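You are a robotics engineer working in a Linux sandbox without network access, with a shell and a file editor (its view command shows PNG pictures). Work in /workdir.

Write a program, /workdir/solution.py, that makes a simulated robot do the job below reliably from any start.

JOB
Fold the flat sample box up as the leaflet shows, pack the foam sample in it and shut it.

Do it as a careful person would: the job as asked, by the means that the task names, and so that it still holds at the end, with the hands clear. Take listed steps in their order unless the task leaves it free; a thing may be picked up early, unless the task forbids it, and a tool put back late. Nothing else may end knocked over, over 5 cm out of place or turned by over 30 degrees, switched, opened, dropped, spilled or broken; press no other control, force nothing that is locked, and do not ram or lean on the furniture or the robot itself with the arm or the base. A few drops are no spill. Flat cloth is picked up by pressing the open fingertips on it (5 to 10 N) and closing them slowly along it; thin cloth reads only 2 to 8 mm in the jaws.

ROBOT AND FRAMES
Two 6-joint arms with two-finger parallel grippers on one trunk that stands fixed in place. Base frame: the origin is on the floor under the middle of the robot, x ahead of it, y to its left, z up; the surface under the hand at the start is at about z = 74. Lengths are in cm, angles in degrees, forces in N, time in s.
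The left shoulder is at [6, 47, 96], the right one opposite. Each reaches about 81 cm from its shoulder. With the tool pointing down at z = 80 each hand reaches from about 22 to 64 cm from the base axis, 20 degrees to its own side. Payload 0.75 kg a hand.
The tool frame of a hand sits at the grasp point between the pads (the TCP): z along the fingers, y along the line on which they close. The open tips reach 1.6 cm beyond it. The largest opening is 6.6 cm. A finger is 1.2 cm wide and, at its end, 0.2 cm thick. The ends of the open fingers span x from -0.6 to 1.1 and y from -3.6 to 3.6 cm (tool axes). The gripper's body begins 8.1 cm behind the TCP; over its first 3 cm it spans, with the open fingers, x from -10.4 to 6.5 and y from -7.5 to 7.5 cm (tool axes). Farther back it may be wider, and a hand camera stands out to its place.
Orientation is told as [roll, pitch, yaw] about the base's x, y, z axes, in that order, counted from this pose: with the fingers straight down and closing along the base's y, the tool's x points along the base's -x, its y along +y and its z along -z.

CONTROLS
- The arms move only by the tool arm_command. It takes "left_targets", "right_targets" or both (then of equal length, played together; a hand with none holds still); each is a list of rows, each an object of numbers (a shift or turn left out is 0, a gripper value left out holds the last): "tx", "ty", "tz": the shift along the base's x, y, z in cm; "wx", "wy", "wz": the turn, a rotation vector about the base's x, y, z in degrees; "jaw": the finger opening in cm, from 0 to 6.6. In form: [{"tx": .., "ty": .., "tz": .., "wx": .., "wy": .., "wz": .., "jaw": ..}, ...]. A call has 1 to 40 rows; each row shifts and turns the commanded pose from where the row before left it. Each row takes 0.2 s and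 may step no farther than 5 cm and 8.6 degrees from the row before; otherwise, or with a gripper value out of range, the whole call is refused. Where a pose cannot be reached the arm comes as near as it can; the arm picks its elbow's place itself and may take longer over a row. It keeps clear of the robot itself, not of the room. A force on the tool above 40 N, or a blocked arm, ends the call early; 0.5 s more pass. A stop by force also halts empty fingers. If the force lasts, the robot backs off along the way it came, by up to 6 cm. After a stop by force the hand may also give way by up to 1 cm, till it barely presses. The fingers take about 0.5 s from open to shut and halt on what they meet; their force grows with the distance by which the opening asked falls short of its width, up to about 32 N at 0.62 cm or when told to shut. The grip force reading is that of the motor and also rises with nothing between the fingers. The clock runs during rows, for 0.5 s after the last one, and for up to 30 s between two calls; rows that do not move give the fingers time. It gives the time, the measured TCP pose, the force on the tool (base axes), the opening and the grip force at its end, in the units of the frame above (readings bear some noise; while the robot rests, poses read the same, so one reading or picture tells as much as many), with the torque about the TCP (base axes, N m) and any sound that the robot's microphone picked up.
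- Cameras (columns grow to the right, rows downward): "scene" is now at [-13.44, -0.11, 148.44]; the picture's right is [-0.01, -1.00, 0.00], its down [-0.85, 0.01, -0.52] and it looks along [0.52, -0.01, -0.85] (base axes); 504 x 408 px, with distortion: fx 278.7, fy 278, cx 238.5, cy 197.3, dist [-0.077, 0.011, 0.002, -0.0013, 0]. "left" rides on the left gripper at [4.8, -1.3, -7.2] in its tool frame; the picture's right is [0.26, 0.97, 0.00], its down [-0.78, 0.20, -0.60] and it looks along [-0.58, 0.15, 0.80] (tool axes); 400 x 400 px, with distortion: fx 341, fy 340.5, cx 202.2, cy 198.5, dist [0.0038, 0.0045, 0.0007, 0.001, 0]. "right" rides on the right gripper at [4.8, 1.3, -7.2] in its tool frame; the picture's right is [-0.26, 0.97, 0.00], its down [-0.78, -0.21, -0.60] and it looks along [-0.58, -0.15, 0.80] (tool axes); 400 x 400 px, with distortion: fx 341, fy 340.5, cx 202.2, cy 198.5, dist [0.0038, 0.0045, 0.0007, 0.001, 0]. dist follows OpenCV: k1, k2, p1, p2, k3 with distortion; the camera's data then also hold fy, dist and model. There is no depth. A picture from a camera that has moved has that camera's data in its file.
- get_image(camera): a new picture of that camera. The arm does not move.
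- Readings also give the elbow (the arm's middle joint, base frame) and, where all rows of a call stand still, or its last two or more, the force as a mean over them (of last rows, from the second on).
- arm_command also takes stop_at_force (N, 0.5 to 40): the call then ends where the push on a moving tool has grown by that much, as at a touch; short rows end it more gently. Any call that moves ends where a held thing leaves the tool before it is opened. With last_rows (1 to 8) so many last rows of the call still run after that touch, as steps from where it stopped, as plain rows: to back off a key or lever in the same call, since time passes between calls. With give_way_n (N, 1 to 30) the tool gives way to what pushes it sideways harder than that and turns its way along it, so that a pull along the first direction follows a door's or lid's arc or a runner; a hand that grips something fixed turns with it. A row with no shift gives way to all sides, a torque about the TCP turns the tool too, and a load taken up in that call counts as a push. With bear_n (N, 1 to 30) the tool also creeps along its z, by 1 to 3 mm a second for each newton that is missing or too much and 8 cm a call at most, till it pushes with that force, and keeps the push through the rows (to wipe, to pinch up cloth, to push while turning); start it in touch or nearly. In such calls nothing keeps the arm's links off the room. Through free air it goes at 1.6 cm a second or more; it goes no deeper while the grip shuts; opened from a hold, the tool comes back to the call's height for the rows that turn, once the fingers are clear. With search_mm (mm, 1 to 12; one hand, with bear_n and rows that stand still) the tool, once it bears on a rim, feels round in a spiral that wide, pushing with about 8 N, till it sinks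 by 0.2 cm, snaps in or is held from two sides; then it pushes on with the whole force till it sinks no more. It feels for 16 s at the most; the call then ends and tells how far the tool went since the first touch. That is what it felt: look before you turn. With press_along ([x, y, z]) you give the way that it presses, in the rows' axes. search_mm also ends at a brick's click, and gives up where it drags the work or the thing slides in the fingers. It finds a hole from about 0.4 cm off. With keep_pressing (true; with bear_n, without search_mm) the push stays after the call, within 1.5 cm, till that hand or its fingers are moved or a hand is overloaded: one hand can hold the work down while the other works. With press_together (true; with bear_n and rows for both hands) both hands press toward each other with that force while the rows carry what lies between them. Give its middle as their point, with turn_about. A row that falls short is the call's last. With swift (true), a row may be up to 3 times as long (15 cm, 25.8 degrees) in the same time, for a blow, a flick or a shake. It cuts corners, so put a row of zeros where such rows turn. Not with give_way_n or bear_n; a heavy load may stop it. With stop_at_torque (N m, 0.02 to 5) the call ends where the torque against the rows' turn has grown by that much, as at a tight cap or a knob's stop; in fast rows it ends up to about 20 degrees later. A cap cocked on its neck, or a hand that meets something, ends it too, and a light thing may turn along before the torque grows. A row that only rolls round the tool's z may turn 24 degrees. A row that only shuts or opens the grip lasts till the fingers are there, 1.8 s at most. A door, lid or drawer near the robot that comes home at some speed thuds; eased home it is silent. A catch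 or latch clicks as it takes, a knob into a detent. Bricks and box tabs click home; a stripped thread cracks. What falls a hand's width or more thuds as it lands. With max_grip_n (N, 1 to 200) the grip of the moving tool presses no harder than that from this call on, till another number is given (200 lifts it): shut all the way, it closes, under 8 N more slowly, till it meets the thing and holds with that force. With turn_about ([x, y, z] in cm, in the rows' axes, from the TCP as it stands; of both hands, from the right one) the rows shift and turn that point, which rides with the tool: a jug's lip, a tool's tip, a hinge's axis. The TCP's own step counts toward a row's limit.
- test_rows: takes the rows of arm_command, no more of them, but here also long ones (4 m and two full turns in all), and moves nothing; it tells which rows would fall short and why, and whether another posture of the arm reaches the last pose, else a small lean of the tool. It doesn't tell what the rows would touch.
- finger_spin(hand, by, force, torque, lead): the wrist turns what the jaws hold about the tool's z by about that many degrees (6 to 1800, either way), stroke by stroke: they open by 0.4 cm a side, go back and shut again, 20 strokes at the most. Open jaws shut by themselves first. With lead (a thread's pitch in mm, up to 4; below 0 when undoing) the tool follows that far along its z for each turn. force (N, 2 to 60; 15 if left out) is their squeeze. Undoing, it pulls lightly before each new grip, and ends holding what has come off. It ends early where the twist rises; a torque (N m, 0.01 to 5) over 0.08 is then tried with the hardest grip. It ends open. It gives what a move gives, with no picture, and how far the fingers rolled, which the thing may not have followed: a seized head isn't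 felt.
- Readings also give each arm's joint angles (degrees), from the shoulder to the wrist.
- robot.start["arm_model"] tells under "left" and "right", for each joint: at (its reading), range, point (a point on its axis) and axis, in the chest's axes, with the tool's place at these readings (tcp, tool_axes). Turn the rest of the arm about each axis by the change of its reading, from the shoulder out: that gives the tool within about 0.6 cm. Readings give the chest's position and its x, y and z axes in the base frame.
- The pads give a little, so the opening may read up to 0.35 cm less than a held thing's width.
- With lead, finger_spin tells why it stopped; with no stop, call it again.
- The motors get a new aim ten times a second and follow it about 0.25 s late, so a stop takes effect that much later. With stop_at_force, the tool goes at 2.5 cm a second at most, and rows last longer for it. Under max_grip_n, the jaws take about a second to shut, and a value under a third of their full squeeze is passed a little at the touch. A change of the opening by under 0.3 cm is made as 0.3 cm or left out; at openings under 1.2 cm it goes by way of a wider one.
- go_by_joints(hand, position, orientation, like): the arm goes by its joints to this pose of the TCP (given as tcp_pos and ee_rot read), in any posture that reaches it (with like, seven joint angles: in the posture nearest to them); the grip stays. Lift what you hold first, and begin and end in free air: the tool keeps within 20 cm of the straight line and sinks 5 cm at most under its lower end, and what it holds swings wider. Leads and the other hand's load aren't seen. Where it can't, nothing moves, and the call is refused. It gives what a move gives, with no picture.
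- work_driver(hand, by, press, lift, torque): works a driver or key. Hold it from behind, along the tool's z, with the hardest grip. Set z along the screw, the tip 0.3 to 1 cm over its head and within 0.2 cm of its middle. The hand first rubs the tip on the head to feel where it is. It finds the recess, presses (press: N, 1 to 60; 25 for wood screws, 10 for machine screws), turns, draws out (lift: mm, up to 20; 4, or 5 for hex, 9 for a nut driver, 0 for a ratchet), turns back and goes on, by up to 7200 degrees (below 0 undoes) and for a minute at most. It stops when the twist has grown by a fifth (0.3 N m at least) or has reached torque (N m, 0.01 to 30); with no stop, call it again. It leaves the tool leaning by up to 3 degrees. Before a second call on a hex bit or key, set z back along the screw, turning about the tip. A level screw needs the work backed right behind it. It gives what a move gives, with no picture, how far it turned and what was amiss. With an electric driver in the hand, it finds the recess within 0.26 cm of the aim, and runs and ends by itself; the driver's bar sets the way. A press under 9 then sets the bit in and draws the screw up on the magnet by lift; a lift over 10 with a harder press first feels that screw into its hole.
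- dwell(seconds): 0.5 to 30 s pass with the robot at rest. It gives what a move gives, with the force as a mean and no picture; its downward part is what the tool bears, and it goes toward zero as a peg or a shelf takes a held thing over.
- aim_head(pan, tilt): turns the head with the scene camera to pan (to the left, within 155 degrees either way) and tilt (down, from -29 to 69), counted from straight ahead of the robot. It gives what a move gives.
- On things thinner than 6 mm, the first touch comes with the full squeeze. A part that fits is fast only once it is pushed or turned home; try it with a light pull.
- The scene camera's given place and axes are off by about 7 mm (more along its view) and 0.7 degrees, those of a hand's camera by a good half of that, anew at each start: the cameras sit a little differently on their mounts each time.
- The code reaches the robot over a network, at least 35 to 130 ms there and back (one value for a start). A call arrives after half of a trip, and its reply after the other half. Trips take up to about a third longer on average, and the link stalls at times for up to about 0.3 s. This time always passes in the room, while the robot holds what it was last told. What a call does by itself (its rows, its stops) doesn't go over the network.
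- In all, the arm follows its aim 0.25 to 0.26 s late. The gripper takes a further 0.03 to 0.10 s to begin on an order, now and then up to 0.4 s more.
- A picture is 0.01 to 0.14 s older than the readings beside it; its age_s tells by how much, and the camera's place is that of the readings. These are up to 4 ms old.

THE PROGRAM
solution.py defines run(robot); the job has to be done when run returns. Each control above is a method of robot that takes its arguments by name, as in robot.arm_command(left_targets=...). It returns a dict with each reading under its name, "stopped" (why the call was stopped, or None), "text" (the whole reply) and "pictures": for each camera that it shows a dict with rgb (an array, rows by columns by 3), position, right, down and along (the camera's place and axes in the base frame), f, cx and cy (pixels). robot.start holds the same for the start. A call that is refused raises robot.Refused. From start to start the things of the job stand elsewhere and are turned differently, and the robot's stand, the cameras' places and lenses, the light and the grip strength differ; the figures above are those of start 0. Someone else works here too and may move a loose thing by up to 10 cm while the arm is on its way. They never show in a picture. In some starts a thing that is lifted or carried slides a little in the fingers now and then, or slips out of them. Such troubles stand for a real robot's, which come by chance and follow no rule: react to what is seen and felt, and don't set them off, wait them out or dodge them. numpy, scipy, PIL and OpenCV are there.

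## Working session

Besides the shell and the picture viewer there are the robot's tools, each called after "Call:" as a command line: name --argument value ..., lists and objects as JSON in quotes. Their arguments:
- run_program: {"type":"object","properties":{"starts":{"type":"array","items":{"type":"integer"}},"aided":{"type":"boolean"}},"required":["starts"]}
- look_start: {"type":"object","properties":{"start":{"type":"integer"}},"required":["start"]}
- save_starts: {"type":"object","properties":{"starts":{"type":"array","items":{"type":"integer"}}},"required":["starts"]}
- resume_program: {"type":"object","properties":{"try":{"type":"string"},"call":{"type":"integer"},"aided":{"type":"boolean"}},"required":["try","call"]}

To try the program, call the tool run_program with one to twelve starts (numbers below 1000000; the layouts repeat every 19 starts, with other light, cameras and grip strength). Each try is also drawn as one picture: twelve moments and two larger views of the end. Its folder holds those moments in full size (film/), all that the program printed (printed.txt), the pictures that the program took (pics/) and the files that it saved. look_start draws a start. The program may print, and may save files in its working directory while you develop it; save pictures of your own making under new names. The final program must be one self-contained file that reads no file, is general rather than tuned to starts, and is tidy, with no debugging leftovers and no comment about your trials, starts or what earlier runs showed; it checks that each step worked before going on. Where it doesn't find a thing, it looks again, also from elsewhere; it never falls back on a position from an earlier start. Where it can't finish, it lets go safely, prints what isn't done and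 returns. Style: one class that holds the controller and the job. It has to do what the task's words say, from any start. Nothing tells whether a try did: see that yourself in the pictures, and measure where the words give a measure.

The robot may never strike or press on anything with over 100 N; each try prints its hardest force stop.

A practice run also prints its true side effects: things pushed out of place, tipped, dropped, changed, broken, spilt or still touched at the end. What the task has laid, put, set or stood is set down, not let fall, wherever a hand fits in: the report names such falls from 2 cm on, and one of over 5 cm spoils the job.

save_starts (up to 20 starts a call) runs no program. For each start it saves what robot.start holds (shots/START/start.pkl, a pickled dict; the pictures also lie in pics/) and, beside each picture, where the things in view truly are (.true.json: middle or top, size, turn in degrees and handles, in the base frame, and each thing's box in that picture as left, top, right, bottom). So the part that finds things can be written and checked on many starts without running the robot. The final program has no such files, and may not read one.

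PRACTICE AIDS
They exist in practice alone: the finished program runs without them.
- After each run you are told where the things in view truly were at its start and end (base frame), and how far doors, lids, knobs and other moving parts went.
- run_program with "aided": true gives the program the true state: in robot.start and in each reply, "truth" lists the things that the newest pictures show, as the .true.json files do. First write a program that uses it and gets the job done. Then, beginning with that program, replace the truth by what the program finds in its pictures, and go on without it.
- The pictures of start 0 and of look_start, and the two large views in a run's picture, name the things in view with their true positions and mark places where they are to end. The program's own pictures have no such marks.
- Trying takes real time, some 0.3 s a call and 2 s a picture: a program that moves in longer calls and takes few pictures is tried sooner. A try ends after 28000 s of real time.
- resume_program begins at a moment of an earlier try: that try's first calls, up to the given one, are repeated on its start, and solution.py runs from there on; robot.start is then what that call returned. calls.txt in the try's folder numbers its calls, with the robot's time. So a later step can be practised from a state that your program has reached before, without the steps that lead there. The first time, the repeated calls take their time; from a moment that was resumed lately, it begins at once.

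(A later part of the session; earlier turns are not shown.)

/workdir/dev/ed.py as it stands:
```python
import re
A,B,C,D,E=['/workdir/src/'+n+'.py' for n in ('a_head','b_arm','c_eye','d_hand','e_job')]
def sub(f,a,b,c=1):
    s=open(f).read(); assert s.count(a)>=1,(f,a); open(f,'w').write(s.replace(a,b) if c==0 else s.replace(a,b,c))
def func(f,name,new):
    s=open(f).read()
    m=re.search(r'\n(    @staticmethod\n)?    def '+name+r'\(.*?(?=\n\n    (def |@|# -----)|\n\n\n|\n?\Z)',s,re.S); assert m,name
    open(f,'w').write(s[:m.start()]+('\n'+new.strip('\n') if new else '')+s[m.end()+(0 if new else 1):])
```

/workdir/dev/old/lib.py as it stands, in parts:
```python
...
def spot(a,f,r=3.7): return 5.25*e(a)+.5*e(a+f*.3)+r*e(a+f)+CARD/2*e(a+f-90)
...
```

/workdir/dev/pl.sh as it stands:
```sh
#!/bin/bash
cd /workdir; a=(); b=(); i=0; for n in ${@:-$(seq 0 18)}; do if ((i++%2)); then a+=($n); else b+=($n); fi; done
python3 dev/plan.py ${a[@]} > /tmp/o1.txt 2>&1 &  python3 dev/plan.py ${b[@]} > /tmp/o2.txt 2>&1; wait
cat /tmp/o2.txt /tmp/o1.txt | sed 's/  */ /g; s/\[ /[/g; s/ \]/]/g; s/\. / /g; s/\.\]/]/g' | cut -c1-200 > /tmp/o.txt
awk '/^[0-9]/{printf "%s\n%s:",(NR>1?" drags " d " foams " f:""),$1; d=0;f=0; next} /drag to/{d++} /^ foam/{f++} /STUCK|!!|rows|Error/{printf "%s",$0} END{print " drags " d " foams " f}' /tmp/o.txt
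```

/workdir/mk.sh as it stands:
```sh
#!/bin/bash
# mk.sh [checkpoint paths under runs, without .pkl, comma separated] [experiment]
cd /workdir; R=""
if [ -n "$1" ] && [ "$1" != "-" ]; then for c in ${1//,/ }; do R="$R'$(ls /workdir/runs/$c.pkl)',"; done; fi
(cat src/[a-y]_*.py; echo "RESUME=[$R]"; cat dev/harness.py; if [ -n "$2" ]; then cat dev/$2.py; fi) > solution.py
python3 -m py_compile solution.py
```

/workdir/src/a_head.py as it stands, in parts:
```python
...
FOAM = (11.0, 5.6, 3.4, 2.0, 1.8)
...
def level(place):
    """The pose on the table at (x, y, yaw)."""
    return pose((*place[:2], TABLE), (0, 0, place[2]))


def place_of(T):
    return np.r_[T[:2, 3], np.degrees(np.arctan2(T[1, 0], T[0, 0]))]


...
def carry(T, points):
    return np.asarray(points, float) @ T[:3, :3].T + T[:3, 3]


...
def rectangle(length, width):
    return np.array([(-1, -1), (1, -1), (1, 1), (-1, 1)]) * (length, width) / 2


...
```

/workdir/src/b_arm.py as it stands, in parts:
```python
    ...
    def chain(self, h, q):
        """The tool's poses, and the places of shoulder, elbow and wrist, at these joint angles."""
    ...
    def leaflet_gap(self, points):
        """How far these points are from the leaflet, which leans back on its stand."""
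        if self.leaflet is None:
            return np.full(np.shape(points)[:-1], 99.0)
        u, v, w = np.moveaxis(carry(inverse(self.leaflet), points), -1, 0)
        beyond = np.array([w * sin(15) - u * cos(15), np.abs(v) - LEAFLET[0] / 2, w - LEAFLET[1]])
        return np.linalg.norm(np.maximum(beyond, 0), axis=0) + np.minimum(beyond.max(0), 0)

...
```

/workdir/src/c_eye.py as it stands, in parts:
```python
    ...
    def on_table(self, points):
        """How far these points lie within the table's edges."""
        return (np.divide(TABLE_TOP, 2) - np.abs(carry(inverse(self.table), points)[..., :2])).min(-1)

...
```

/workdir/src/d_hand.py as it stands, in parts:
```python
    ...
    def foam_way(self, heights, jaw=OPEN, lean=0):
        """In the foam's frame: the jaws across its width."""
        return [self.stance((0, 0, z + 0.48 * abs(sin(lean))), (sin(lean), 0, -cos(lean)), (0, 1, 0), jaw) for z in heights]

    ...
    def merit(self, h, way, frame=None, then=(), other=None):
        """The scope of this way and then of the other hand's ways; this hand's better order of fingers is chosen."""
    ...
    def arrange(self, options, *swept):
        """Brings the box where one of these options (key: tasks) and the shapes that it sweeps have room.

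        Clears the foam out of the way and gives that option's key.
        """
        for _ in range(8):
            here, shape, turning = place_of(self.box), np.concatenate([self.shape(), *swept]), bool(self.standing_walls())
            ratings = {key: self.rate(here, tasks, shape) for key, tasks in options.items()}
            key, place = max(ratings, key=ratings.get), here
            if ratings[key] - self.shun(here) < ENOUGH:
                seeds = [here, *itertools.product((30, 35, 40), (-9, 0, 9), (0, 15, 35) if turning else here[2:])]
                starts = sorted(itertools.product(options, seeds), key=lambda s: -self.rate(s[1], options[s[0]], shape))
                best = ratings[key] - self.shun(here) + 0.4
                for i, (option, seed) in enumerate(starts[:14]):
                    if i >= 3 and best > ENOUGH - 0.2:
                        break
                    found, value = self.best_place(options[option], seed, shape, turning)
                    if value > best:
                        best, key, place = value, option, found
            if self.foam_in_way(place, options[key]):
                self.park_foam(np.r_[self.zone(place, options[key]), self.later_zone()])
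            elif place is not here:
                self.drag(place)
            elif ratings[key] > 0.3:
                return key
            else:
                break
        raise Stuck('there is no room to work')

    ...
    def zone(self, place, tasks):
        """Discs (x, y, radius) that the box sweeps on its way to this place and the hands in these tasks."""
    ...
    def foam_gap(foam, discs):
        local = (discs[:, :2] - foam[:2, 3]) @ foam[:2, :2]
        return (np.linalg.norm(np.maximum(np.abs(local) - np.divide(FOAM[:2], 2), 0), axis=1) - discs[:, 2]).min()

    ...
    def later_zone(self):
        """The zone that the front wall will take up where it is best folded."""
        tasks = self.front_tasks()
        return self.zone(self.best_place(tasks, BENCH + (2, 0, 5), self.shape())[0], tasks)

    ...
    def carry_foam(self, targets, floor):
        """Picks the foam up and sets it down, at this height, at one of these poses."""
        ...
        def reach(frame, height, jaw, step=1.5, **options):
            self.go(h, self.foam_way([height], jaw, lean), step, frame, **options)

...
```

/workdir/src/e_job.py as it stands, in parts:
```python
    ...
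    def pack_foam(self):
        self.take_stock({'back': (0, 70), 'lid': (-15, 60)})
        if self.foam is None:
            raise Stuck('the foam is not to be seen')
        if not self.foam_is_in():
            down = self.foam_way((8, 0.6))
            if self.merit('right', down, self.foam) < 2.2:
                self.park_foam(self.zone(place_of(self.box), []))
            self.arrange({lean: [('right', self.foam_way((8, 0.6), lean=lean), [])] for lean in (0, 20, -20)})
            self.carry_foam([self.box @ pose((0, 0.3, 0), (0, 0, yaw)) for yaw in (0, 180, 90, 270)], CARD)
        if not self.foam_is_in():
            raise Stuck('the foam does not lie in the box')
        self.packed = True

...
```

```bash
cd /workdir && cat > /tmp/e6.py <<'EOF'
exec(open('/workdir/dev/ed.py').read())
sub(D,"""                self.park_foam(np.r_[self.zone(place, options[key]), self.later_zone()])
""","""                if not self.park_foam(self.zone(place, options[key]), self.later_zone()):
                    self.mishaps.append(place)
""")
func(D,'park_foam','''
    def park_foam(self, zone, later):
        """Sets the foam down out of this zone, if it can also out of a later one and within easy reach.

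        Tells whether there was such a spot.
        """
        corners, spots = np.c_[rectangle(FOAM[0], FOAM[1] + 3), [0] * 4], []
        for place in itertools.product(range(26, 66, 3), range(-50, 20, 3), range(0, 360, 45)):
            foam = level(place)
            room = min(self.on_table(carry(foam, corners)).min() + 2, self.leaflet_gap(carry(foam, corners)).min())
            if room > 2 and (gap := self.foam_gap(foam, zone)) > 1.8:
                room = min(room, gap, self.foam_gap(foam, later), 7)
                spots.append((room - 0.02 * np.linalg.norm(foam[:3] - self.foam[:3]), place))
        targets = [level(place) for _, place in sorted(spots, reverse=True)]
        handy = (T for T in targets[:300] if self.merit('right', self.foam_way((8, 0.6)), T) > 3)
        if targets:
            self.carry_foam(itertools.chain(itertools.islice(handy, 30), targets), 0)
        return bool(targets)
''')
sub(E,"""                self.park_foam(self.zone(place_of(self.box), []))""","""                self.park_foam(*[self.zone(place_of(self.box), [])] * 2)""")
EOF
python3 /tmp/e6.py; dev/pl.sh 5 3; cat /tmp/o.txt | grep -A32 '^5 '
```

```text
5: rows 3565 drags 12 foams 4
3: rows 3422 drags 11 foams 4
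5 [32 28.4 -6] table [45 27 -1] leaflet [51.7 32 -5] foam [38.2 -4.1 107]
 foam [38.2 -4.1 107] -> [59 -26 180]
 drag to [31.9 -1.5 -6] got [31.9 10.5 -6]
 drag to [31.9 -1.5 -6] got [31.9 -1.5 -6]
 arranged ('right', -4.5, 5) [31.9 -1.5 -6] rate 3.5 4s
 drag to [38.8 -1.2 17] got [36 -1.4 17]
 drag to [38.8 -1.2 17] got [38.8 -1.2 17]
 arranged ('left', 4, 0, 14) [38.8 -1.2 17] rate 3.5 4s
 foam [59 -26 180] -> [65 -26 -135]
 drag to [42.5 -9 25] got [42.5 -9 17]
 drag to [42.5 -9 25] got [42.5 -9 19.4]
 arranged ('right', -4.5, 5) [42.5 -9 19.4] rate 2.1 8s
 arranged ('near front ear', 2) [42.5 -9 19.4] rate 2.1 0s
 drag to [32.5 1.5 4] got [32.5 1.5 4]
 arranged ('far back ear', 2) [32.5 1.5 4] rate 3.5 1s
 arranged ('far front ear', 2) [32.5 1.5 4] rate 2.7 0s
 drag to [40.6 -2.5 23] got [37.4 -0.9 23]
 drag to [40.6 -2.5 23] got [40.6 -2.5 23]
 arranged ('near back ear', 2) [40.6 -2.5 23] rate 3.5 2s
 drag to [37.5 1.5 6] got [37.5 1.5 6]
 arranged front [37.5 1.5 6] rate 2.1 1s
 arranged lid [37.5 1.5 6] rate 2.7 0s
 drag to [40 1.2 33] got [40 1.3 33]
 arranged lid [40 1.3 33] rate 3.5 1s
 drag to [36.2 2.2 4] got [36.2 2.3 4]
 arranged lid [36.2 2.3 4] rate 3.5 1s
 foam [65 -26 -135] -> [56 -23 -90]
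 arranged 20 [36.2 2.3 4] rate 3.5 0s
 foam [56 -23 -90] -> [36.2 2.5 4]
 arranged shut [36.2 2.3 4] rate 2.7 0s
 rows 3565
3 [32.1 6.4 14] table [43 14 0] leaflet [50.2 8.6 -2] foam [33.4 -19.2 -160]
 foam [33.4 -19.2 -160] -> [53 -29 -90]
```

```bash
cd /workdir && ./mk.sh -
```

```text
(no output)
```

Call:
run_program --starts '[43,40,42,49,52,53,55,56,58,46,69,60]' --aided true

```text
start 43: the program ran to its end; ended at 1319 s after 547 calls; force stops 0; side effects: none; picture: runs/086_start43/film.png
truly, at the start (base frame, cm): flat sample box middle [32.0, 28.4, 74.1], turned -6.0 degrees; foam sample middle [38.2, -4.1, 75.7], turned 107.0 degrees; flat sample box inside top [32.0, 28.6, 74.2], turned -6.0 degrees; flat sample box inner wall middle [30.3, 11.3, 74.1], turned to -0.0 degrees (shut 90.0, open 0.0); flat sample box lid middle [34.3, 51.1, 74.1], turned to 0.0 degrees (shut 90.0, open 0.0); flat sample box wall top middle [30.6, 14.1, 74.1], turned to -0.0 degrees (shut 90.0, open 0.0); flat sample box back wall middle [33.2, 40.0, 74.1], turned to -0.0 degrees (shut 90.0, open 0.0); flat sample box front wall middle [30.9, 16.9, 74.1], turned to -0.0 degrees (shut 90.0, open 0.0); flat sample box left lid wing middle [23.1, 52.6, 74.1], turned to 0.0 degrees (shut 90.0, open 0.0); flat sample box right lid wing middle [45.6, 50.4, 74.1], turned to 0.0 degrees (shut 90.0, open 0.0); flat sample box left back ear middle [21.1, 41.1, 74.1], turned to 0.0 degrees (shut 90.0, open 0.0); flat sample box lid flap middle [35.4, 61.8, 74.1], turned to 0.0 degrees (shut 90.0, open 0.0); flat sample box right back ear middle [45.3, 38.7, 74.1], turned to 0.0 degrees (shut 90.0, open 0.0); flat sample box right front ear middle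 [43.0, 15.6, 74.1], turned to -0.0 degrees (shut 90.0, open 0.0); flat sample box left side middle [19.9, 29.7, 74.1], turned to 0.0 degrees (shut 90.0, open 0.0); flat sample box right side middle [44.2, 27.2, 74.1], turned to 0.0 degrees (shut 90.0, open 0.0)
truly, at the end (base frame, cm): flat sample box middle [34.6, -0.6, 74.1], turned -7.0 degrees; foam sample middle [34.8, -0.2, 75.9], turned -6.0 degrees; flat sample box inside top [34.6, -0.4, 74.2], turned -7.0 degrees; leaflet for the sample box middle [61.3, 31.2, 87.3], turned -95.0 degrees; flat sample box wall top middle [33.5, -9.2, 79.3], turned to 92.0 degrees (shut 90.0, open 0.0); yellow t-shirt middle [25.9, -68.9, 77.5], its own corners (two of the hem, then the upper outer ends) [[17.9, -68.4, 74.2], [25.6, -66.5, 74.1], [27.7, -78.9, 74.1], [19.9, -61.7, 74.3]], the middle of its top edge [35.2, -74.1, 74.2], 18% lying open; flat sample box front wall middle [33.5, -9.5, 76.7], turned to 89.5 degrees (shut 90.0, open 0.0); flat sample box inner wall middle [33.6, -9.0, 76.7], turned to 87.2 degrees (shut 90.0, open 0.0); flat sample box right front ear middle [40.2, -10.1, 76.7], turned to 89.6 degrees (shut 90.0, open 0.0); flat sample box left back ear middle [28.9, 9.0, 76.7], turned to 89.5 degrees (shut 90.0, open 0.0); flat sample box left front ear middle [26.9, -8.4, 76.7], turned to 89.6 degrees (shut 90.0, open 0.0); flat sample box back wall middle [35.7, 8.4, 76.7], turned to 87.8 degrees (shut 90.0, open 0.0); flat sample box right back ear middle [42.5, 7.3, 76.7], turned to 89.5 degrees (shut 90.0, open 0.0)
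truly, parts that move: flat sample box inner wall turns from 90 (shut) to 0 (open) degrees: -0 at the start, -0 to 107.5 on the way, 87.2 at the end; flat sample box lid turns from 90 (shut) to 0 (open) degrees: 0 at the start, -5.4 to 94.2 on the way, 94.2 at the end; flat sample box wall top turns from 90 (shut) to 0 (open) degrees: -0 at the start, -0 to 102.4 on the way, 92 at the end; flat sample box back wall turns from 90 (shut) to 0 (open) degrees: -0 at the start, -2.4 to 91.2 on the way, 87.8 at the end; flat sample box front wall turns from 90 (shut) to 0 (open) degrees: -0 at the start, -0.1 to 90.6 on the way, 89.5 at the end; flat sample box left lid wing turns from 90 (shut) to 0 (open) degrees: 0 at the start, 0 to 156.5 on the way, 91.3 at the end; flat sample box right lid wing turns from 90 (shut) to 0 (open) degrees: 0 at the start, 0 to 155.5 on the way, 90.7 at the end; flat sample box left back ear turns from 90 (shut) to 0 (open) degrees: 0 at the start, -12.8 to 157.3 on the way, 89.5 at the end
While shutting the lid: the lid does not stay shut.
The box is folded, packed and shut.

start 40: the program ran to its end; ended at 1072 s after 447 calls; force stops 0; side effects: none; picture: runs/086_start40/film.png
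truly, at the start (base frame, cm): flat sample box middle [30.5, 9.8, 74.1], turned 8.0 degrees; foam sample middle [43.5, -16.6, 75.7], turned -27.0 degrees; flat sample box inside top [30.5, 9.9, 74.2], turned 8.0 degrees; flat sample box back wall middle [28.9, 21.3, 74.1], turned to -0.0 degrees (shut 90.0, open 0.0); flat sample box right side middle [42.6, 11.5, 74.1], turned to 0.0 degrees (shut 90.0, open 0.0); flat sample box right back ear middle [41.0, 22.9, 74.1], turned to 0.0 degrees (shut 90.0, open 0.0); flat sample box front wall middle [32.1, -1.6, 74.1], turned to -0.0 degrees (shut 90.0, open 0.0); flat sample box inner wall middle [32.8, -7.2, 74.1], turned to -0.0 degrees (shut 90.0, open 0.0); flat sample box wall top middle [32.5, -4.4, 74.1], turned to -0.0 degrees (shut 90.0, open 0.0); flat sample box right front ear middle [44.1, -0.1, 74.1], turned to -0.0 degrees (shut 90.0, open 0.0); flat sample box lid middle [27.4, 32.4, 74.1], turned to 0.0 degrees (shut 90.0, open 0.0); flat sample box right lid wing middle [38.6, 34.3, 74.1], turned to 0.0 degrees (shut 90.0, open 0.0); leaflet for the sample box middle [63.7, 19.7, 87.3], turned -93.0 degrees; flat sample box lid flap middle [25.9, 43.1, 74.1], turned to 0.0 degrees (shut 90.0, open 0.0)
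truly, at the end (base frame, cm): flat sample box middle [36.0, -1.3, 74.1], turned 3.0 degrees; flat sample box inside top [36.0, -1.2, 74.2], turned 3.0 degrees; flat sample box wall top middle [36.4, -10.1, 79.3], turned to 92.6 degrees (shut 90.0, open 0.0); flat sample box front wall middle [36.4, -10.3, 76.7], turned to 89.5 degrees (shut 90.0, open 0.0); flat sample box inner wall middle [36.4, -9.8, 76.7], turned to 86.6 degrees (shut 90.0, open 0.0); flat sample box right front ear middle [43.1, -9.8, 76.7], turned to 89.6 degrees (shut 90.0, open 0.0); flat sample box back wall middle [35.6, 7.7, 76.7], turned to 88.0 degrees (shut 90.0, open 0.0); leaflet for the sample box middle [63.7, 19.7, 87.3], turned -93.0 degrees; flat sample box right back ear middle [42.4, 7.7, 76.7], turned to 89.5 degrees (shut 90.0, open 0.0)
truly, parts that move: flat sample box back wall turns from 90 (shut) to 0 (open) degrees: -0 at the start, -7.2 to 90.6 on the way, 88 at the end; flat sample box right side turns from 90 (shut) to 0 (open) degrees: 0 at the start, 0 to 142.5 on the way, 89.6 at the end; flat sample box right back ear turns from 90 (shut) to 0 (open) degrees: 0 at the start, -9.6 to 155.5 on the way, 89.5 at the end; flat sample box front wall turns from 90 (shut) to 0 (open) degrees: -0 at the start, -0 to 90.5 on the way, 89.5 at the end; flat sample box inner wall turns from 90 (shut) to 0 (open) degrees: -0 at the start, -0 to 107.4 on the way, 86.6 at the end; flat sample box wall top turns from 90 (shut) to 0 (open) degrees: -0 at the start, -0 to 102.3 on the way, 92.6 at the end; flat sample box right front ear turns from 90 (shut) to 0 (open) degrees: -0 at the start, -9.7 to 156.8 on the way, 89.6 at the end; flat sample box lid turns from 90 (shut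) to 0 (open) degrees: 0 at the start, -5.2 to 94 on the way, 94 at the end
While folding the front wall: a move ended early: out of reach.
The box is folded, packed and shut.

start 42: the program ran to its end; ended at 951 s after 409 calls; force stops 0; side effects: none; picture: runs/086_start42/film.png
truly, at the start (base frame, cm): flat sample box middle [36.2, 4.1, 74.1], turned 10.0 degrees; foam sample middle [36.8, -24.4, 75.7], turned 47.0 degrees; flat sample box inside top [36.2, 4.3, 74.2], turned 10.0 degrees; flat sample box back wall middle [34.1, 15.5, 74.1], turned to -0.0 degrees (shut 90.0, open 0.0); flat sample box right back ear middle [46.1, 17.6, 74.1], turned to 0.0 degrees (shut 90.0, open 0.0); flat sample box right side middle [48.2, 6.3, 74.1], turned to 0.0 degrees (shut 90.0, open 0.0); flat sample box lid middle [32.1, 26.5, 74.1], turned to 0.0 degrees (shut 90.0, open 0.0); flat sample box right lid wing middle [43.2, 28.9, 74.1], turned to 0.0 degrees (shut 90.0, open 0.0); flat sample box left back ear middle [22.2, 13.3, 74.1], turned to 0.0 degrees (shut 90.0, open 0.0); flat sample box left side middle [24.2, 2.0, 74.1], turned to 0.0 degrees (shut 90.0, open 0.0); flat sample box left lid wing middle [20.9, 24.9, 74.1], turned to 0.0 degrees (shut 90.0, open 0.0); flat sample box inner wall middle [39.2, -12.8, 74.1], turned to -0.0 degrees (shut 90.0, open 0.0); flat sample box left front ear middle [26.2, -9.5, 74.1], turned to -0.0 degrees (shut 90.0, open 0.0); flat sample box front wall middle [38.2, -7.3, 74.1], turned to -0.0 degrees (shut 90.0, open 0.0); flat sample box wall top middle [38.7, -10.0, 74.1], turned to -0.0 degrees (shut 90.0, open 0.0); flat sample box right front ear middle [50.2, -5.2, 74.1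], turned to -0.0 degrees (shut 90.0, open 0.0)
truly, at the end (base frame, cm): flat sample box middle [37.5, -2.4, 74.1], turned 8.0 degrees; flat sample box wall top middle [38.7, -11.1, 79.3], turned to 88.8 degrees (shut 90.0, open 0.0); flat sample box inner wall middle [38.7, -10.8, 76.8], turned to 90.4 degrees (shut 90.0, open 0.0); flat sample box lid flap middle [38.7, -10.4, 76.5], turned to 85.7 degrees (shut 90.0, open 0.0); flat sample box back wall middle [36.2, 6.6, 76.7], turned to 87.9 degrees (shut 90.0, open 0.0)
truly, parts that move: flat sample box back wall turns from 90 (shut) to 0 (open) degrees: -0 at the start, -7.9 to 90.5 on the way, 87.9 at the end; flat sample box right back ear turns from 90 (shut) to 0 (open) degrees: 0 at the start, -7.8 to 156.6 on the way, 89.5 at the end; flat sample box right side turns from 90 (shut) to 0 (open) degrees: 0 at the start, 0 to 141.5 on the way, 89.5 at the end; flat sample box lid turns from 90 (shut) to 0 (open) degrees: 0 at the start, -5.7 to 94.2 on the way, 94.2 at the end; flat sample box right lid wing turns from 90 (shut) to 0 (open) degrees: 0 at the start, -0.9 to 155.2 on the way, 90.6 at the end; flat sample box left back ear turns from 90 (shut) to 0 (open) degrees: 0 at the start, -20.2 to 158.1 on the way, 88.7 at the end; flat sample box left side turns from 90 (shut) to 0 (open) degrees: 0 at the start, 0 to 149.3 on the way, 89.5 at the end; flat sample box left lid wing turns from 90 (shut) to 0 (open) degrees: 0 at the start, 0 to 158.6 on the way, 92.3 at the end
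The box is folded, packed and shut.

start 49: the program ran to its end; ended at 982 s after 389 calls; force stops 0; side effects: none; picture: runs/086_start49/film.png
truly, at the start (base frame, cm): flat sample box middle [45.9, 21.3, 74.1], turned 2.0 degrees; foam sample middle [44.0, -7.2, 75.7], turned -152.0 degrees; flat sample box inside top [45.9, 21.4, 74.2], turned 2.0 degrees; flat sample box left front ear middle [34.2, 9.1, 74.1], turned to -0.0 degrees (shut 90.0, open 0.0); flat sample box inner wall middle [46.7, 4.1, 74.1], turned to -0.0 degrees (shut 90.0, open 0.0); flat sample box wall top middle [46.5, 6.9, 74.1], turned to -0.0 degrees (shut 90.0, open 0.0); flat sample box front wall middle [46.4, 9.7, 74.1], turned to -0.0 degrees (shut 90.0, open 0.0); flat sample box left side middle [33.7, 20.8, 74.1], turned to 0.0 degrees (shut 90.0, open 0.0); flat sample box left back ear middle [33.3, 32.3, 74.1], turned to 0.0 degrees (shut 90.0, open 0.0); flat sample box right front ear middle [58.6, 10.2, 74.1], turned to -0.0 degrees (shut 90.0, open 0.0); flat sample box back wall middle [45.4, 32.9, 74.1], turned to -0.0 degrees (shut 90.0, open 0.0); flat sample box left lid wing middle [33.6, 43.9, 74.1], turned to 0.0 degrees (shut 90.0, open 0.0); flat sample box lid middle [44.9, 44.1, 74.1], turned to 0.0 degrees (shut 90.0, open 0.0); flat sample box right side middle [58.1, 21.8, 74.1], turned to 0.0 degrees (shut 90.0, open 0.0); flat sample box right back ear middle [57.6, 33.3, 74.1], turned to 0.0 degrees (shut 90.0, open 0.0)
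truly, at the end (base frame, cm): flat sample box middle [37.6, 1.5, 74.1], turned 4.0 degrees; yellow t-shirt middle [40.9, -68.9, 77.5], its own corners (two of the hem, then the upper outer ends) [[32.9, -68.4, 74.2], [40.6, -66.5, 74.1], [42.7, -78.9, 74.1], [34.9, -61.7, 74.3]], the middle of its top edge [50.2, -74.1, 74.2], 18% lying open; flat sample box back wall middle [37.0, 10.5, 76.7], turned to 87.8 degrees (shut 90.0, open 0.0); flat sample box wall top middle [38.2, -7.2, 79.3], turned to 91.4 degrees (shut 90.0, open 0.0); flat sample box right back ear middle [43.8, 10.7, 76.7], turned to 89.5 degrees (shut 90.0, open 0.0); flat sample box inner wall middle [38.2, -7.0, 76.7], turned to 87.8 degrees (shut 90.0, open 0.0)
truly, parts that move: flat sample box left front ear turns from 90 (shut) to 0 (open) degrees: -0 at the start, -22 to 155.8 on the way, 89.6 at the end; flat sample box inner wall turns from 90 (shut) to 0 (open) degrees: -0 at the start, -0 to 107.1 on the way, 87.8 at the end; flat sample box wall top turns from 90 (shut) to 0 (open) degrees: -0 at the start, -0 to 101.2 on the way, 91.4 at the end; flat sample box front wall turns from 90 (shut) to 0 (open) degrees: -0 at the start, -0 to 90.5 on the way, 89.5 at the end; flat sample box left side turns from 90 (shut) to 0 (open) degrees: 0 at the start, 0 to 147.1 on the way, 89.5 at the end; flat sample box left back ear turns from 90 (shut) to 0 (open) degrees: 0 at the start, -21.9 to 158.4 on the way, 88.8 at the end; flat sample box right front ear turns from 90 (shut) to 0 (open) degrees: -0 at the start, -15.5 to 155.2 on the way, 89.6 at the end; flat sample box back wall turns from 90 (shut) to 0 (open) degrees: -0 at the start, -6.8 to 90.5 on the way, 87.8 at the end
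The box is folded, packed and shut.

start 52: the program ran to its end; ended at 1039 s after 425 calls; force stops 0; side effects: none; picture: runs/086_start52/film.png
truly, at the start (base frame, cm): flat sample box middle [39.9, 11.3, 74.1], turned 6.0 degrees; foam sample middle [37.8, -12.0, 75.8], turned -169.0 degrees; flat sample box inside top [39.9, 11.4, 74.2], turned 6.0 degrees; flat sample box back wall middle [38.7, 22.8, 74.1], turned to -0.0 degrees (shut 90.0, open 0.0); flat sample box left back ear middle [26.6, 21.4, 74.1], turned to 0.0 degrees (shut 90.0, open 0.0); flat sample box left side middle [27.7, 10.0, 74.1], turned to 0.0 degrees (shut 90.0, open 0.0); flat sample box right back ear middle [50.8, 23.9, 74.1], turned to 0.0 degrees (shut 90.0, open 0.0); flat sample box lid middle [37.5, 33.9, 74.1], turned to 0.0 degrees (shut 90.0, open 0.0); flat sample box right side middle [52.0, 12.5, 74.1], turned to 0.0 degrees (shut 90.0, open 0.0); flat sample box left lid wing middle [26.2, 33.1, 74.1], turned to 0.0 degrees (shut 90.0, open 0.0); flat sample box inner wall middle [41.6, -5.9, 74.1], turned to -0.0 degrees (shut 90.0, open 0.0); flat sample box left front ear middle [29.0, -1.6, 74.1], turned to -0.0 degrees (shut 90.0, open 0.0); flat sample box wall top middle [41.4, -3.1, 74.1], turned to -0.0 degrees (shut 90.0, open 0.0); flat sample box right lid wing middle [48.7, 35.5, 74.1], turned to 0.0 degrees (shut 90.0, open 0.0); flat sample box front wall middle [41.1, -0.3, 74.1], turned to -0.0 degrees (shut 90.0, open 0.0); leaflet for the sample box middle [65.5, 31.3, 87.3], turned -92.0 degrees
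truly, at the end (base frame, cm): flat sample box middle [35.5, 0.1, 74.1], turned 4.0 degrees; flat sample box wall top middle [36.1, -8.6, 79.3], turned to 89.9 degrees (shut 90.0, open 0.0); leaflet for the sample box middle [65.5, 31.3, 87.3], turned -92.0 degrees; flat sample box back wall middle [34.9, 9.2, 76.7], turned to 87.9 degrees (shut 90.0, open 0.0); flat sample box inner wall middle [36.1, -8.3, 76.7], turned to 89.3 degrees (shut 90.0, open 0.0); flat sample box left back ear middle [28.1, 8.4, 76.7], turned to 89.6 degrees (shut 90.0, open 0.0); flat sample box right back ear middle [41.7, 9.3, 76.7], turned to 89.5 degrees (shut 90.0, open 0.0); yellow t-shirt middle [30.9, -73.9, 77.5], its own corners (two of the hem, then the upper outer ends) [[23.0, -73.4, 74.2], [30.6, -71.5, 74.1], [32.7, -83.8, 74.1], [24.9, -66.7, 74.3]], the middle of its top edge [40.2, -79.1, 74.2], 18% lying open
truly, parts that move: flat sample box back wall turns from 90 (shut) to 0 (open) degrees: -0 at the start, -6.9 to 90.5 on the way, 87.9 at the end; flat sample box left back ear turns from 90 (shut) to 0 (open) degrees: 0 at the start, -27.7 to 158.2 on the way, 89.6 at the end; flat sample box left side turns from 90 (shut) to 0 (open) degrees: 0 at the start, 0 to 149.2 on the way, 89.5 at the end; flat sample box right back ear turns from 90 (shut) to 0 (open) degrees: 0 at the start, -22.4 to 157 on the way, 89.5 at the end; flat sample box lid turns from 90 (shut) to 0 (open) degrees: 0 at the start, -4.8 to 94.2 on the way, 94.2 at the end; flat sample box right side turns from 90 (shut) to 0 (open) degrees: 0 at the start, 0 to 147.3 on the way, 89.9 at the end; flat sample box left lid wing turns from 90 (shut) to 0 (open) degrees: 0 at the start, 0 to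 155.6 on the way, 90.9 at the end; flat sample box inner wall turns from 90 (shut) to 0 (open) degrees: -0 at the start, -0 to 106.9 on the way, 89.3 at the end
The box is folded, packed and shut.

start 53: the program ran to its end; ended at 1067 s after 444 calls; force stops 0; side effects: none; picture: runs/086_start53/film.png
truly, at the start (base frame, cm): flat sample box middle [35.1, 24.2, 74.1], turned -8.0 degrees; foam sample middle [35.6, -9.3, 75.7], turned -56.0 degrees; flat sample box inside top [35.2, 24.3, 74.2], turned -8.0 degrees; flat sample box inner wall middle [32.9, 7.2, 74.1], turned to -0.0 degrees (shut 90.0, open 0.0); flat sample box wall top middle [33.2, 9.9, 74.1], turned to -0.0 degrees (shut 90.0, open 0.0); flat sample box front wall middle [33.6, 12.7, 74.1], turned to -0.0 degrees (shut 90.0, open 0.0); flat sample box right front ear middle [45.7, 11.1, 74.1], turned to -0.0 degrees (shut 90.0, open 0.0); flat sample box left front ear middle [21.5, 14.3, 74.1], turned to -0.0 degrees (shut 90.0, open 0.0); flat sample box back wall middle [36.7, 35.7, 74.1], turned to -0.0 degrees (shut 90.0, open 0.0); flat sample box left back ear middle [24.6, 37.2, 74.1], turned to 0.0 degrees (shut 90.0, open 0.0); flat sample box right side middle [47.2, 22.6, 74.1], turned to 0.0 degrees (shut 90.0, open 0.0); flat sample box left side middle [23.0, 25.8, 74.1], turned to 0.0 degrees (shut 90.0, open 0.0); flat sample box lid middle [38.2, 46.8, 74.1], turned to 0.0 degrees (shut 90.0, open 0.0); flat sample box left lid wing middle [27.0, 48.7, 74.1], turned to 0.0 degrees (shut 90.0, open 0.0); flat sample box right back ear middle [48.7, 34.0, 74.1], turned to 0.0 degrees (shut 90.0, open 0.0); flat sample box right lid wing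 middle [49.4, 45.7, 74.1], turned to 0.0 degrees (shut 90.0, open 0.0)
truly, at the end (base frame, cm): flat sample box middle [36.9, 1.2, 74.1], turned 4.0 degrees; flat sample box back wall middle [36.3, 10.2, 76.7], turned to 87.8 degrees (shut 90.0, open 0.0); flat sample box right back ear middle [43.2, 10.3, 76.7], turned to 89.5 degrees (shut 90.0, open 0.0); flat sample box wall top middle [37.4, -7.6, 79.3], turned to 91.5 degrees (shut 90.0, open 0.0); leaflet for the sample box middle [65.1, 25.2, 87.3], turned -89.0 degrees; yellow t-shirt middle [30.9, -73.9, 77.5], its own corners (two of the hem, then the upper outer ends) [[23.0, -73.4, 74.2], [30.6, -71.5, 74.1], [32.7, -83.8, 74.1], [24.9, -66.7, 74.3]], the middle of its top edge [40.2, -79.1, 74.2], 18% lying open; flat sample box inner wall middle [37.4, -7.3, 76.7], turned to 87.7 degrees (shut 90.0, open 0.0)
truly, parts that move: flat sample box inner wall turns from 90 (shut) to 0 (open) degrees: -0 at the start, -0 to 107.1 on the way, 87.7 at the end; flat sample box wall top turns from 90 (shut) to 0 (open) degrees: -0 at the start, -0 to 101.2 on the way, 91.5 at the end; flat sample box front wall turns from 90 (shut) to 0 (open) degrees: -0 at the start, -0 to 90.5 on the way, 89.8 at the end; flat sample box right front ear turns from 90 (shut) to 0 (open) degrees: -0 at the start, -8.9 to 156.1 on the way, 89.6 at the end; flat sample box left front ear turns from 90 (shut) to 0 (open) degrees: -0 at the start, -22.3 to 155.5 on the way, 89.6 at the end; flat sample box back wall turns from 90 (shut) to 0 (open) degrees: -0 at the start, -7.3 to 90.4 on the way, 87.8 at the end; flat sample box left back ear turns from 90 (shut) to 0 (open) degrees: 0 at the start, -22.3 to 157 on the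 way, 88.8 at the end; flat sample box right side turns from 90 (shut) to 0 (open) degrees: 0 at the start, 0 to 147.9 on the way, 89.6 at the end
The box is folded, packed and shut.

start 55: the program ran to its end; ended at 959 s after 391 calls; force stops 0; side effects: none; picture: runs/086_start55/film.png
truly, at the start (base frame, cm): flat sample box middle [35.8, 1.5, 74.1], turned 15.0 degrees; foam sample middle [33.1, -18.4, 75.9], turned -139.0 degrees; flat sample box inside top [35.8, 1.7, 74.2], turned 15.0 degrees; flat sample box right back ear middle [44.5, 15.8, 74.1], turned to -0.0 degrees (shut 90.0, open 0.0); flat sample box back wall middle [32.8, 12.7, 74.1], turned to 0.0 degrees (shut 90.0, open 0.0); flat sample box right lid wing middle [40.6, 26.9, 74.1], turned to 0.0 degrees (shut 90.0, open 0.0); flat sample box lid middle [29.8, 23.5, 74.1], turned to -0.0 degrees (shut 90.0, open 0.0); flat sample box right side middle [47.6, 4.8, 74.1], turned to -0.0 degrees (shut 90.0, open 0.0); leaflet for the sample box middle [65.4, 16.6, 87.3], turned -85.0 degrees; flat sample box left back ear middle [21.0, 9.4, 74.1], turned to 0.0 degrees (shut 90.0, open 0.0); flat sample box left lid wing middle [18.8, 20.9, 74.1], turned to 0.0 degrees (shut 90.0, open 0.0); flat sample box lid flap middle [26.9, 33.9, 74.1], turned to -0.0 degrees (shut 90.0, open 0.0); flat sample box inner wall middle [40.4, -15.0, 74.1], turned to -0.0 degrees (shut 90.0, open 0.0); flat sample box left side middle [24.0, -1.7, 74.1], turned to 0.0 degrees (shut 90.0, open 0.0); flat sample box wall top middle [39.6, -12.4, 74.1], turned to -0.0 degrees (shut 90.0, open 0.0); flat sample box left front ear middle [27.2, -12.9, 74.1], turned to 0.0 degrees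 (shut 90.0, open 0.0)
truly, at the end (base frame, cm): flat sample box middle [33.4, -5.3, 74.1], turned 2.0 degrees; flat sample box wall top middle [33.7, -14.1, 79.3], turned to 89.7 degrees (shut 90.0, open 0.0); flat sample box inner wall middle [33.7, -13.8, 76.7], turned to 89.5 degrees (shut 90.0, open 0.0); flat sample box lid flap middle [33.7, -13.4, 76.5], turned to 85.8 degrees (shut 90.0, open 0.0); flat sample box lid middle [33.4, -4.8, 79.0], turned to 94.1 degrees (shut 90.0, open 0.0)
truly, parts that move: flat sample box right back ear turns from 90 (shut) to 0 (open) degrees: -0 at the start, -7.6 to 155.9 on the way, 89.7 at the end; flat sample box back wall turns from 90 (shut) to 0 (open) degrees: 0 at the start, -7.2 to 90.5 on the way, 87.9 at the end; flat sample box right lid wing turns from 90 (shut) to 0 (open) degrees: 0 at the start, 0 to 155.5 on the way, 90.7 at the end; flat sample box lid turns from 90 (shut) to 0 (open) degrees: -0 at the start, -5.1 to 94.1 on the way, 94.1 at the end; flat sample box right side turns from 90 (shut) to 0 (open) degrees: -0 at the start, -0 to 141.4 on the way, 89.5 at the end; flat sample box left back ear turns from 90 (shut) to 0 (open) degrees: 0 at the start, -20.3 to 157.9 on the way, 88.8 at the end; flat sample box left lid wing turns from 90 (shut) to 0 (open) degrees: 0 at the start, 0 to 152.2 on the way, 88.9 at the end; flat sample box lid flap turns from 90 (shut) to 0 (open) degrees: -0 at the start, -19 to 118.2 on the way, 85.8 at the end
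The box is folded, packed and shut.

start 56: the program ran to its end; ended at 938 s after 390 calls; force stops 0; side effects: none; picture: runs/086_start56/film.png
truly, at the start (base frame, cm): flat sample box middle [46.6, 9.0, 74.1], turned 2.0 degrees; foam sample middle [50.0, -20.4, 75.7], turned 99.0 degrees; flat sample box inside top [46.6, 9.1, 74.2], turned 2.0 degrees; flat sample box inner wall middle [47.1, -8.2, 74.1], turned to -0.0 degrees (shut 90.0, open 0.0); flat sample box wall top middle [47.0, -5.4, 74.1], turned to -0.0 degrees (shut 90.0, open 0.0); flat sample box left front ear middle [34.8, -3.0, 74.1], turned to -0.0 degrees (shut 90.0, open 0.0); flat sample box left side middle [34.4, 8.6, 74.1], turned to 0.0 degrees (shut 90.0, open 0.0); flat sample box front wall middle [46.9, -2.6, 74.1], turned to -0.0 degrees (shut 90.0, open 0.0); flat sample box left back ear middle [34.1, 20.1, 74.1], turned to 0.0 degrees (shut 90.0, open 0.0); flat sample box back wall middle [46.3, 20.6, 74.1], turned to -0.0 degrees (shut 90.0, open 0.0); flat sample box left lid wing middle [34.6, 31.8, 74.1], turned to 0.0 degrees (shut 90.0, open 0.0); flat sample box right front ear middle [59.1, -2.3, 74.1], turned to -0.0 degrees (shut 90.0, open 0.0); flat sample box lid middle [46.0, 31.8, 74.1], turned to 0.0 degrees (shut 90.0, open 0.0); flat sample box right side middle [58.8, 9.3, 74.1], turned to 0.0 degrees (shut 90.0, open 0.0); flat sample box right back ear middle [58.4, 20.8, 74.1], turned to 0.0 degrees (shut 90.0, open 0.0); flat sample box right lid wing middle [57.3, 32.4, 74.1], turned to 0.0 degrees (shut 90.0, open 0.0)
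truly, at the end (base frame, cm): flat sample box middle [38.5, 2.3, 74.1], turned 4.0 degrees; flat sample box back wall middle [37.9, 11.3, 76.7], turned to 88.2 degrees (shut 90.0, open 0.0); flat sample box wall top middle [39.1, -6.4, 79.3], turned to 90.0 degrees (shut 90.0, open 0.0); flat sample box right back ear middle [44.7, 11.5, 76.7], turned to 90.0 degrees (shut 90.0, open 0.0); flat sample box inner wall middle [39.1, -6.1, 76.7], turned to 89.2 degrees (shut 90.0, open 0.0)
truly, parts that move: flat sample box inner wall turns from 90 (shut) to 0 (open) degrees: -0 at the start, -0 to 106.9 on the way, 89.2 at the end; flat sample box wall top turns from 90 (shut) to 0 (open) degrees: -0 at the start, -0.1 to 100.4 on the way, 90 at the end; flat sample box left front ear turns from 90 (shut) to 0 (open) degrees: -0 at the start, -23.6 to 155.6 on the way, 87.6 at the end; flat sample box left side turns from 90 (shut) to 0 (open) degrees: 0 at the start, -0.1 to 147.6 on the way, 89.5 at the end; flat sample box front wall turns from 90 (shut) to 0 (open) degrees: -0 at the start, -0 to 90.5 on the way, 89.8 at the end; flat sample box left back ear turns from 90 (shut) to 0 (open) degrees: 0 at the start, -23.6 to 157.2 on the way, 89.4 at the end; flat sample box back wall turns from 90 (shut) to 0 (open) degrees: -0 at the start, -7 to 90.5 on the way, 88.2 at the end; flat sample box left lid wing turns from 90 (shut) to 0 (open) degrees: 0 at the start, 0 to 156.8 on the way, 91.6 at the end
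While raising the sides: the foam is not where it was.
The box is folded, packed and shut.

start 58: the program ran to its end; ended at 971 s after 410 calls; force stops 0; side effects: none; picture: runs/086_start58/film.png
truly, at the start (base frame, cm): flat sample box middle [40.9, 18.4, 74.1], turned 31.0 degrees; foam sample middle [46.0, -14.0, 75.7], turned -79.0 degrees; flat sample box inside top [40.9, 18.5, 74.2], turned 31.0 degrees; flat sample box back wall middle [34.9, 28.3, 74.1], turned to -0.0 degrees (shut 90.0, open 0.0); flat sample box left side middle [30.5, 12.1, 74.1], turned to 0.0 degrees (shut 90.0, open 0.0); flat sample box left back ear middle [24.6, 21.9, 74.1], turned to 0.0 degrees (shut 90.0, open 0.0); flat sample box front wall middle [46.9, 8.5, 74.1], turned to -0.0 degrees (shut 90.0, open 0.0); flat sample box right side middle [51.4, 24.7, 74.1], turned to 0.0 degrees (shut 90.0, open 0.0); flat sample box right back ear middle [45.4, 34.5, 74.1], turned to 0.0 degrees (shut 90.0, open 0.0); flat sample box left front ear middle [36.6, 2.1, 74.1], turned to -0.0 degrees (shut 90.0, open 0.0); flat sample box wall top middle [48.4, 6.1, 74.1], turned to -0.0 degrees (shut 90.0, open 0.0); flat sample box lid middle [29.1, 37.9, 74.1], turned to -0.0 degrees (shut 90.0, open 0.0); flat sample box inner wall middle [49.8, 3.7, 74.1], turned to -0.0 degrees (shut 90.0, open 0.0); flat sample box right front ear middle [57.4, 14.8, 74.1], turned to -0.0 degrees (shut 90.0, open 0.0); flat sample box left lid wing middle [19.2, 32.3, 74.1], turned to 0.0 degrees (shut 90.0, open 0.0); flat sample box right lid wing middle [38.6, 44.1, 74.1], turned to 0.0 degrees (shut 90.0, open 0.0)
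truly, at the end (base frame, cm): flat sample box middle [37.1, 1.5, 74.1], turned 5.0 degrees; flat sample box right back ear middle [43.1, 10.8, 76.7], turned to 89.6 degrees (shut 90.0, open 0.0); flat sample box wall top middle [37.9, -7.2, 79.3], turned to 90.1 degrees (shut 90.0, open 0.0); flat sample box front wall middle [37.9, -7.5, 76.7], turned to 89.5 degrees (shut 90.0, open 0.0); flat sample box inner wall middle [37.8, -6.9, 76.7], turned to 89.1 degrees (shut 90.0, open 0.0)
truly, parts that move: flat sample box back wall turns from 90 (shut) to 0 (open) degrees: -0 at the start, -7.4 to 90.4 on the way, 87.8 at the end; flat sample box left side turns from 90 (shut) to 0 (open) degrees: 0 at the start, -0.1 to 149.1 on the way, 89.5 at the end; flat sample box left back ear turns from 90 (shut) to 0 (open) degrees: 0 at the start, -27.7 to 157.2 on the way, 88.2 at the end; flat sample box front wall turns from 90 (shut) to 0 (open) degrees: -0 at the start, -0.1 to 90.5 on the way, 89.5 at the end; flat sample box right side turns from 90 (shut) to 0 (open) degrees: 0 at the start, 0 to 145.9 on the way, 89.5 at the end; flat sample box right back ear turns from 90 (shut) to 0 (open) degrees: 0 at the start, -11.3 to 155.3 on the way, 89.6 at the end; flat sample box left front ear turns from 90 (shut) to 0 (open) degrees: -0 at the start, -27.7 to 154.8 on the way, 89.6 at the end; flat sample box wall top turns from 90 (shut) to 0 (open) degrees: -0 at the start, -0 to 101 on the way, 90.1 at the end
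While packing the foam: the foam is not where it was.
The box is folded, packed and shut.

start 46: the program ran to its end; ended at 1255 s after 527 calls; force stops 0; side effects: none; picture: runs/086_start46/film.png
truly, at the start (base frame, cm): flat sample box middle [35.4, 11.3, 74.1], turned 61.0 degrees; foam sample middle [56.3, -8.9, 75.7], turned 170.0 degrees; flat sample box inside top [35.3, 11.3, 74.2], turned 61.0 degrees; flat sample box back wall middle [25.3, 16.9, 74.1], turned to -0.0 degrees (shut 90.0, open 0.0); flat sample box left side middle [29.4, 0.6, 74.1], turned to 0.0 degrees (shut 90.0, open 0.0); flat sample box right side middle [41.3, 21.9, 74.1], turned to 0.0 degrees (shut 90.0, open 0.0); flat sample box right back ear middle [31.3, 27.5, 74.1], turned to 0.0 degrees (shut 90.0, open 0.0); flat sample box left front ear middle [39.6, -5.0, 74.1], turned to -0.0 degrees (shut 90.0, open 0.0); flat sample box front wall middle [45.5, 5.6, 74.1], turned to -0.0 degrees (shut 90.0, open 0.0); flat sample box lid middle [15.5, 22.3, 74.1], turned to 0.0 degrees (shut 90.0, open 0.0); flat sample box right lid wing middle [20.7, 32.4, 74.1], turned to 0.0 degrees (shut 90.0, open 0.0); flat sample box right front ear middle [51.5, 16.2, 74.1], turned to -0.0 degrees (shut 90.0, open 0.0); flat sample box wall top middle [48.0, 4.3, 74.1], turned to -0.0 degrees (shut 90.0, open 0.0); flat sample box inner wall middle [50.4, 2.9, 74.1], turned to -0.0 degrees (shut 90.0, open 0.0); leaflet for the sample box middle [61.0, 33.6, 87.3], turned -44.0 degrees
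truly, at the end (base frame, cm): flat sample box middle [37.2, 4.7, 74.1], turned 11.0 degrees; flat sample box inside top [37.2, 4.8, 74.2], turned 11.0 degrees; leaflet for the sample box middle [61.0, 33.6, 87.3], turned -44.0 degrees; flat sample box right back ear middle [42.3, 14.5, 76.7], turned to 89.5 degrees (shut 90.0, open 0.0); flat sample box lid middle [37.1, 5.2, 79.0], turned to 94.2 degrees (shut 90.0, open 0.0); flat sample box wall top middle [38.8, -3.9, 79.3], turned to 91.4 degrees (shut 90.0, open 0.0)
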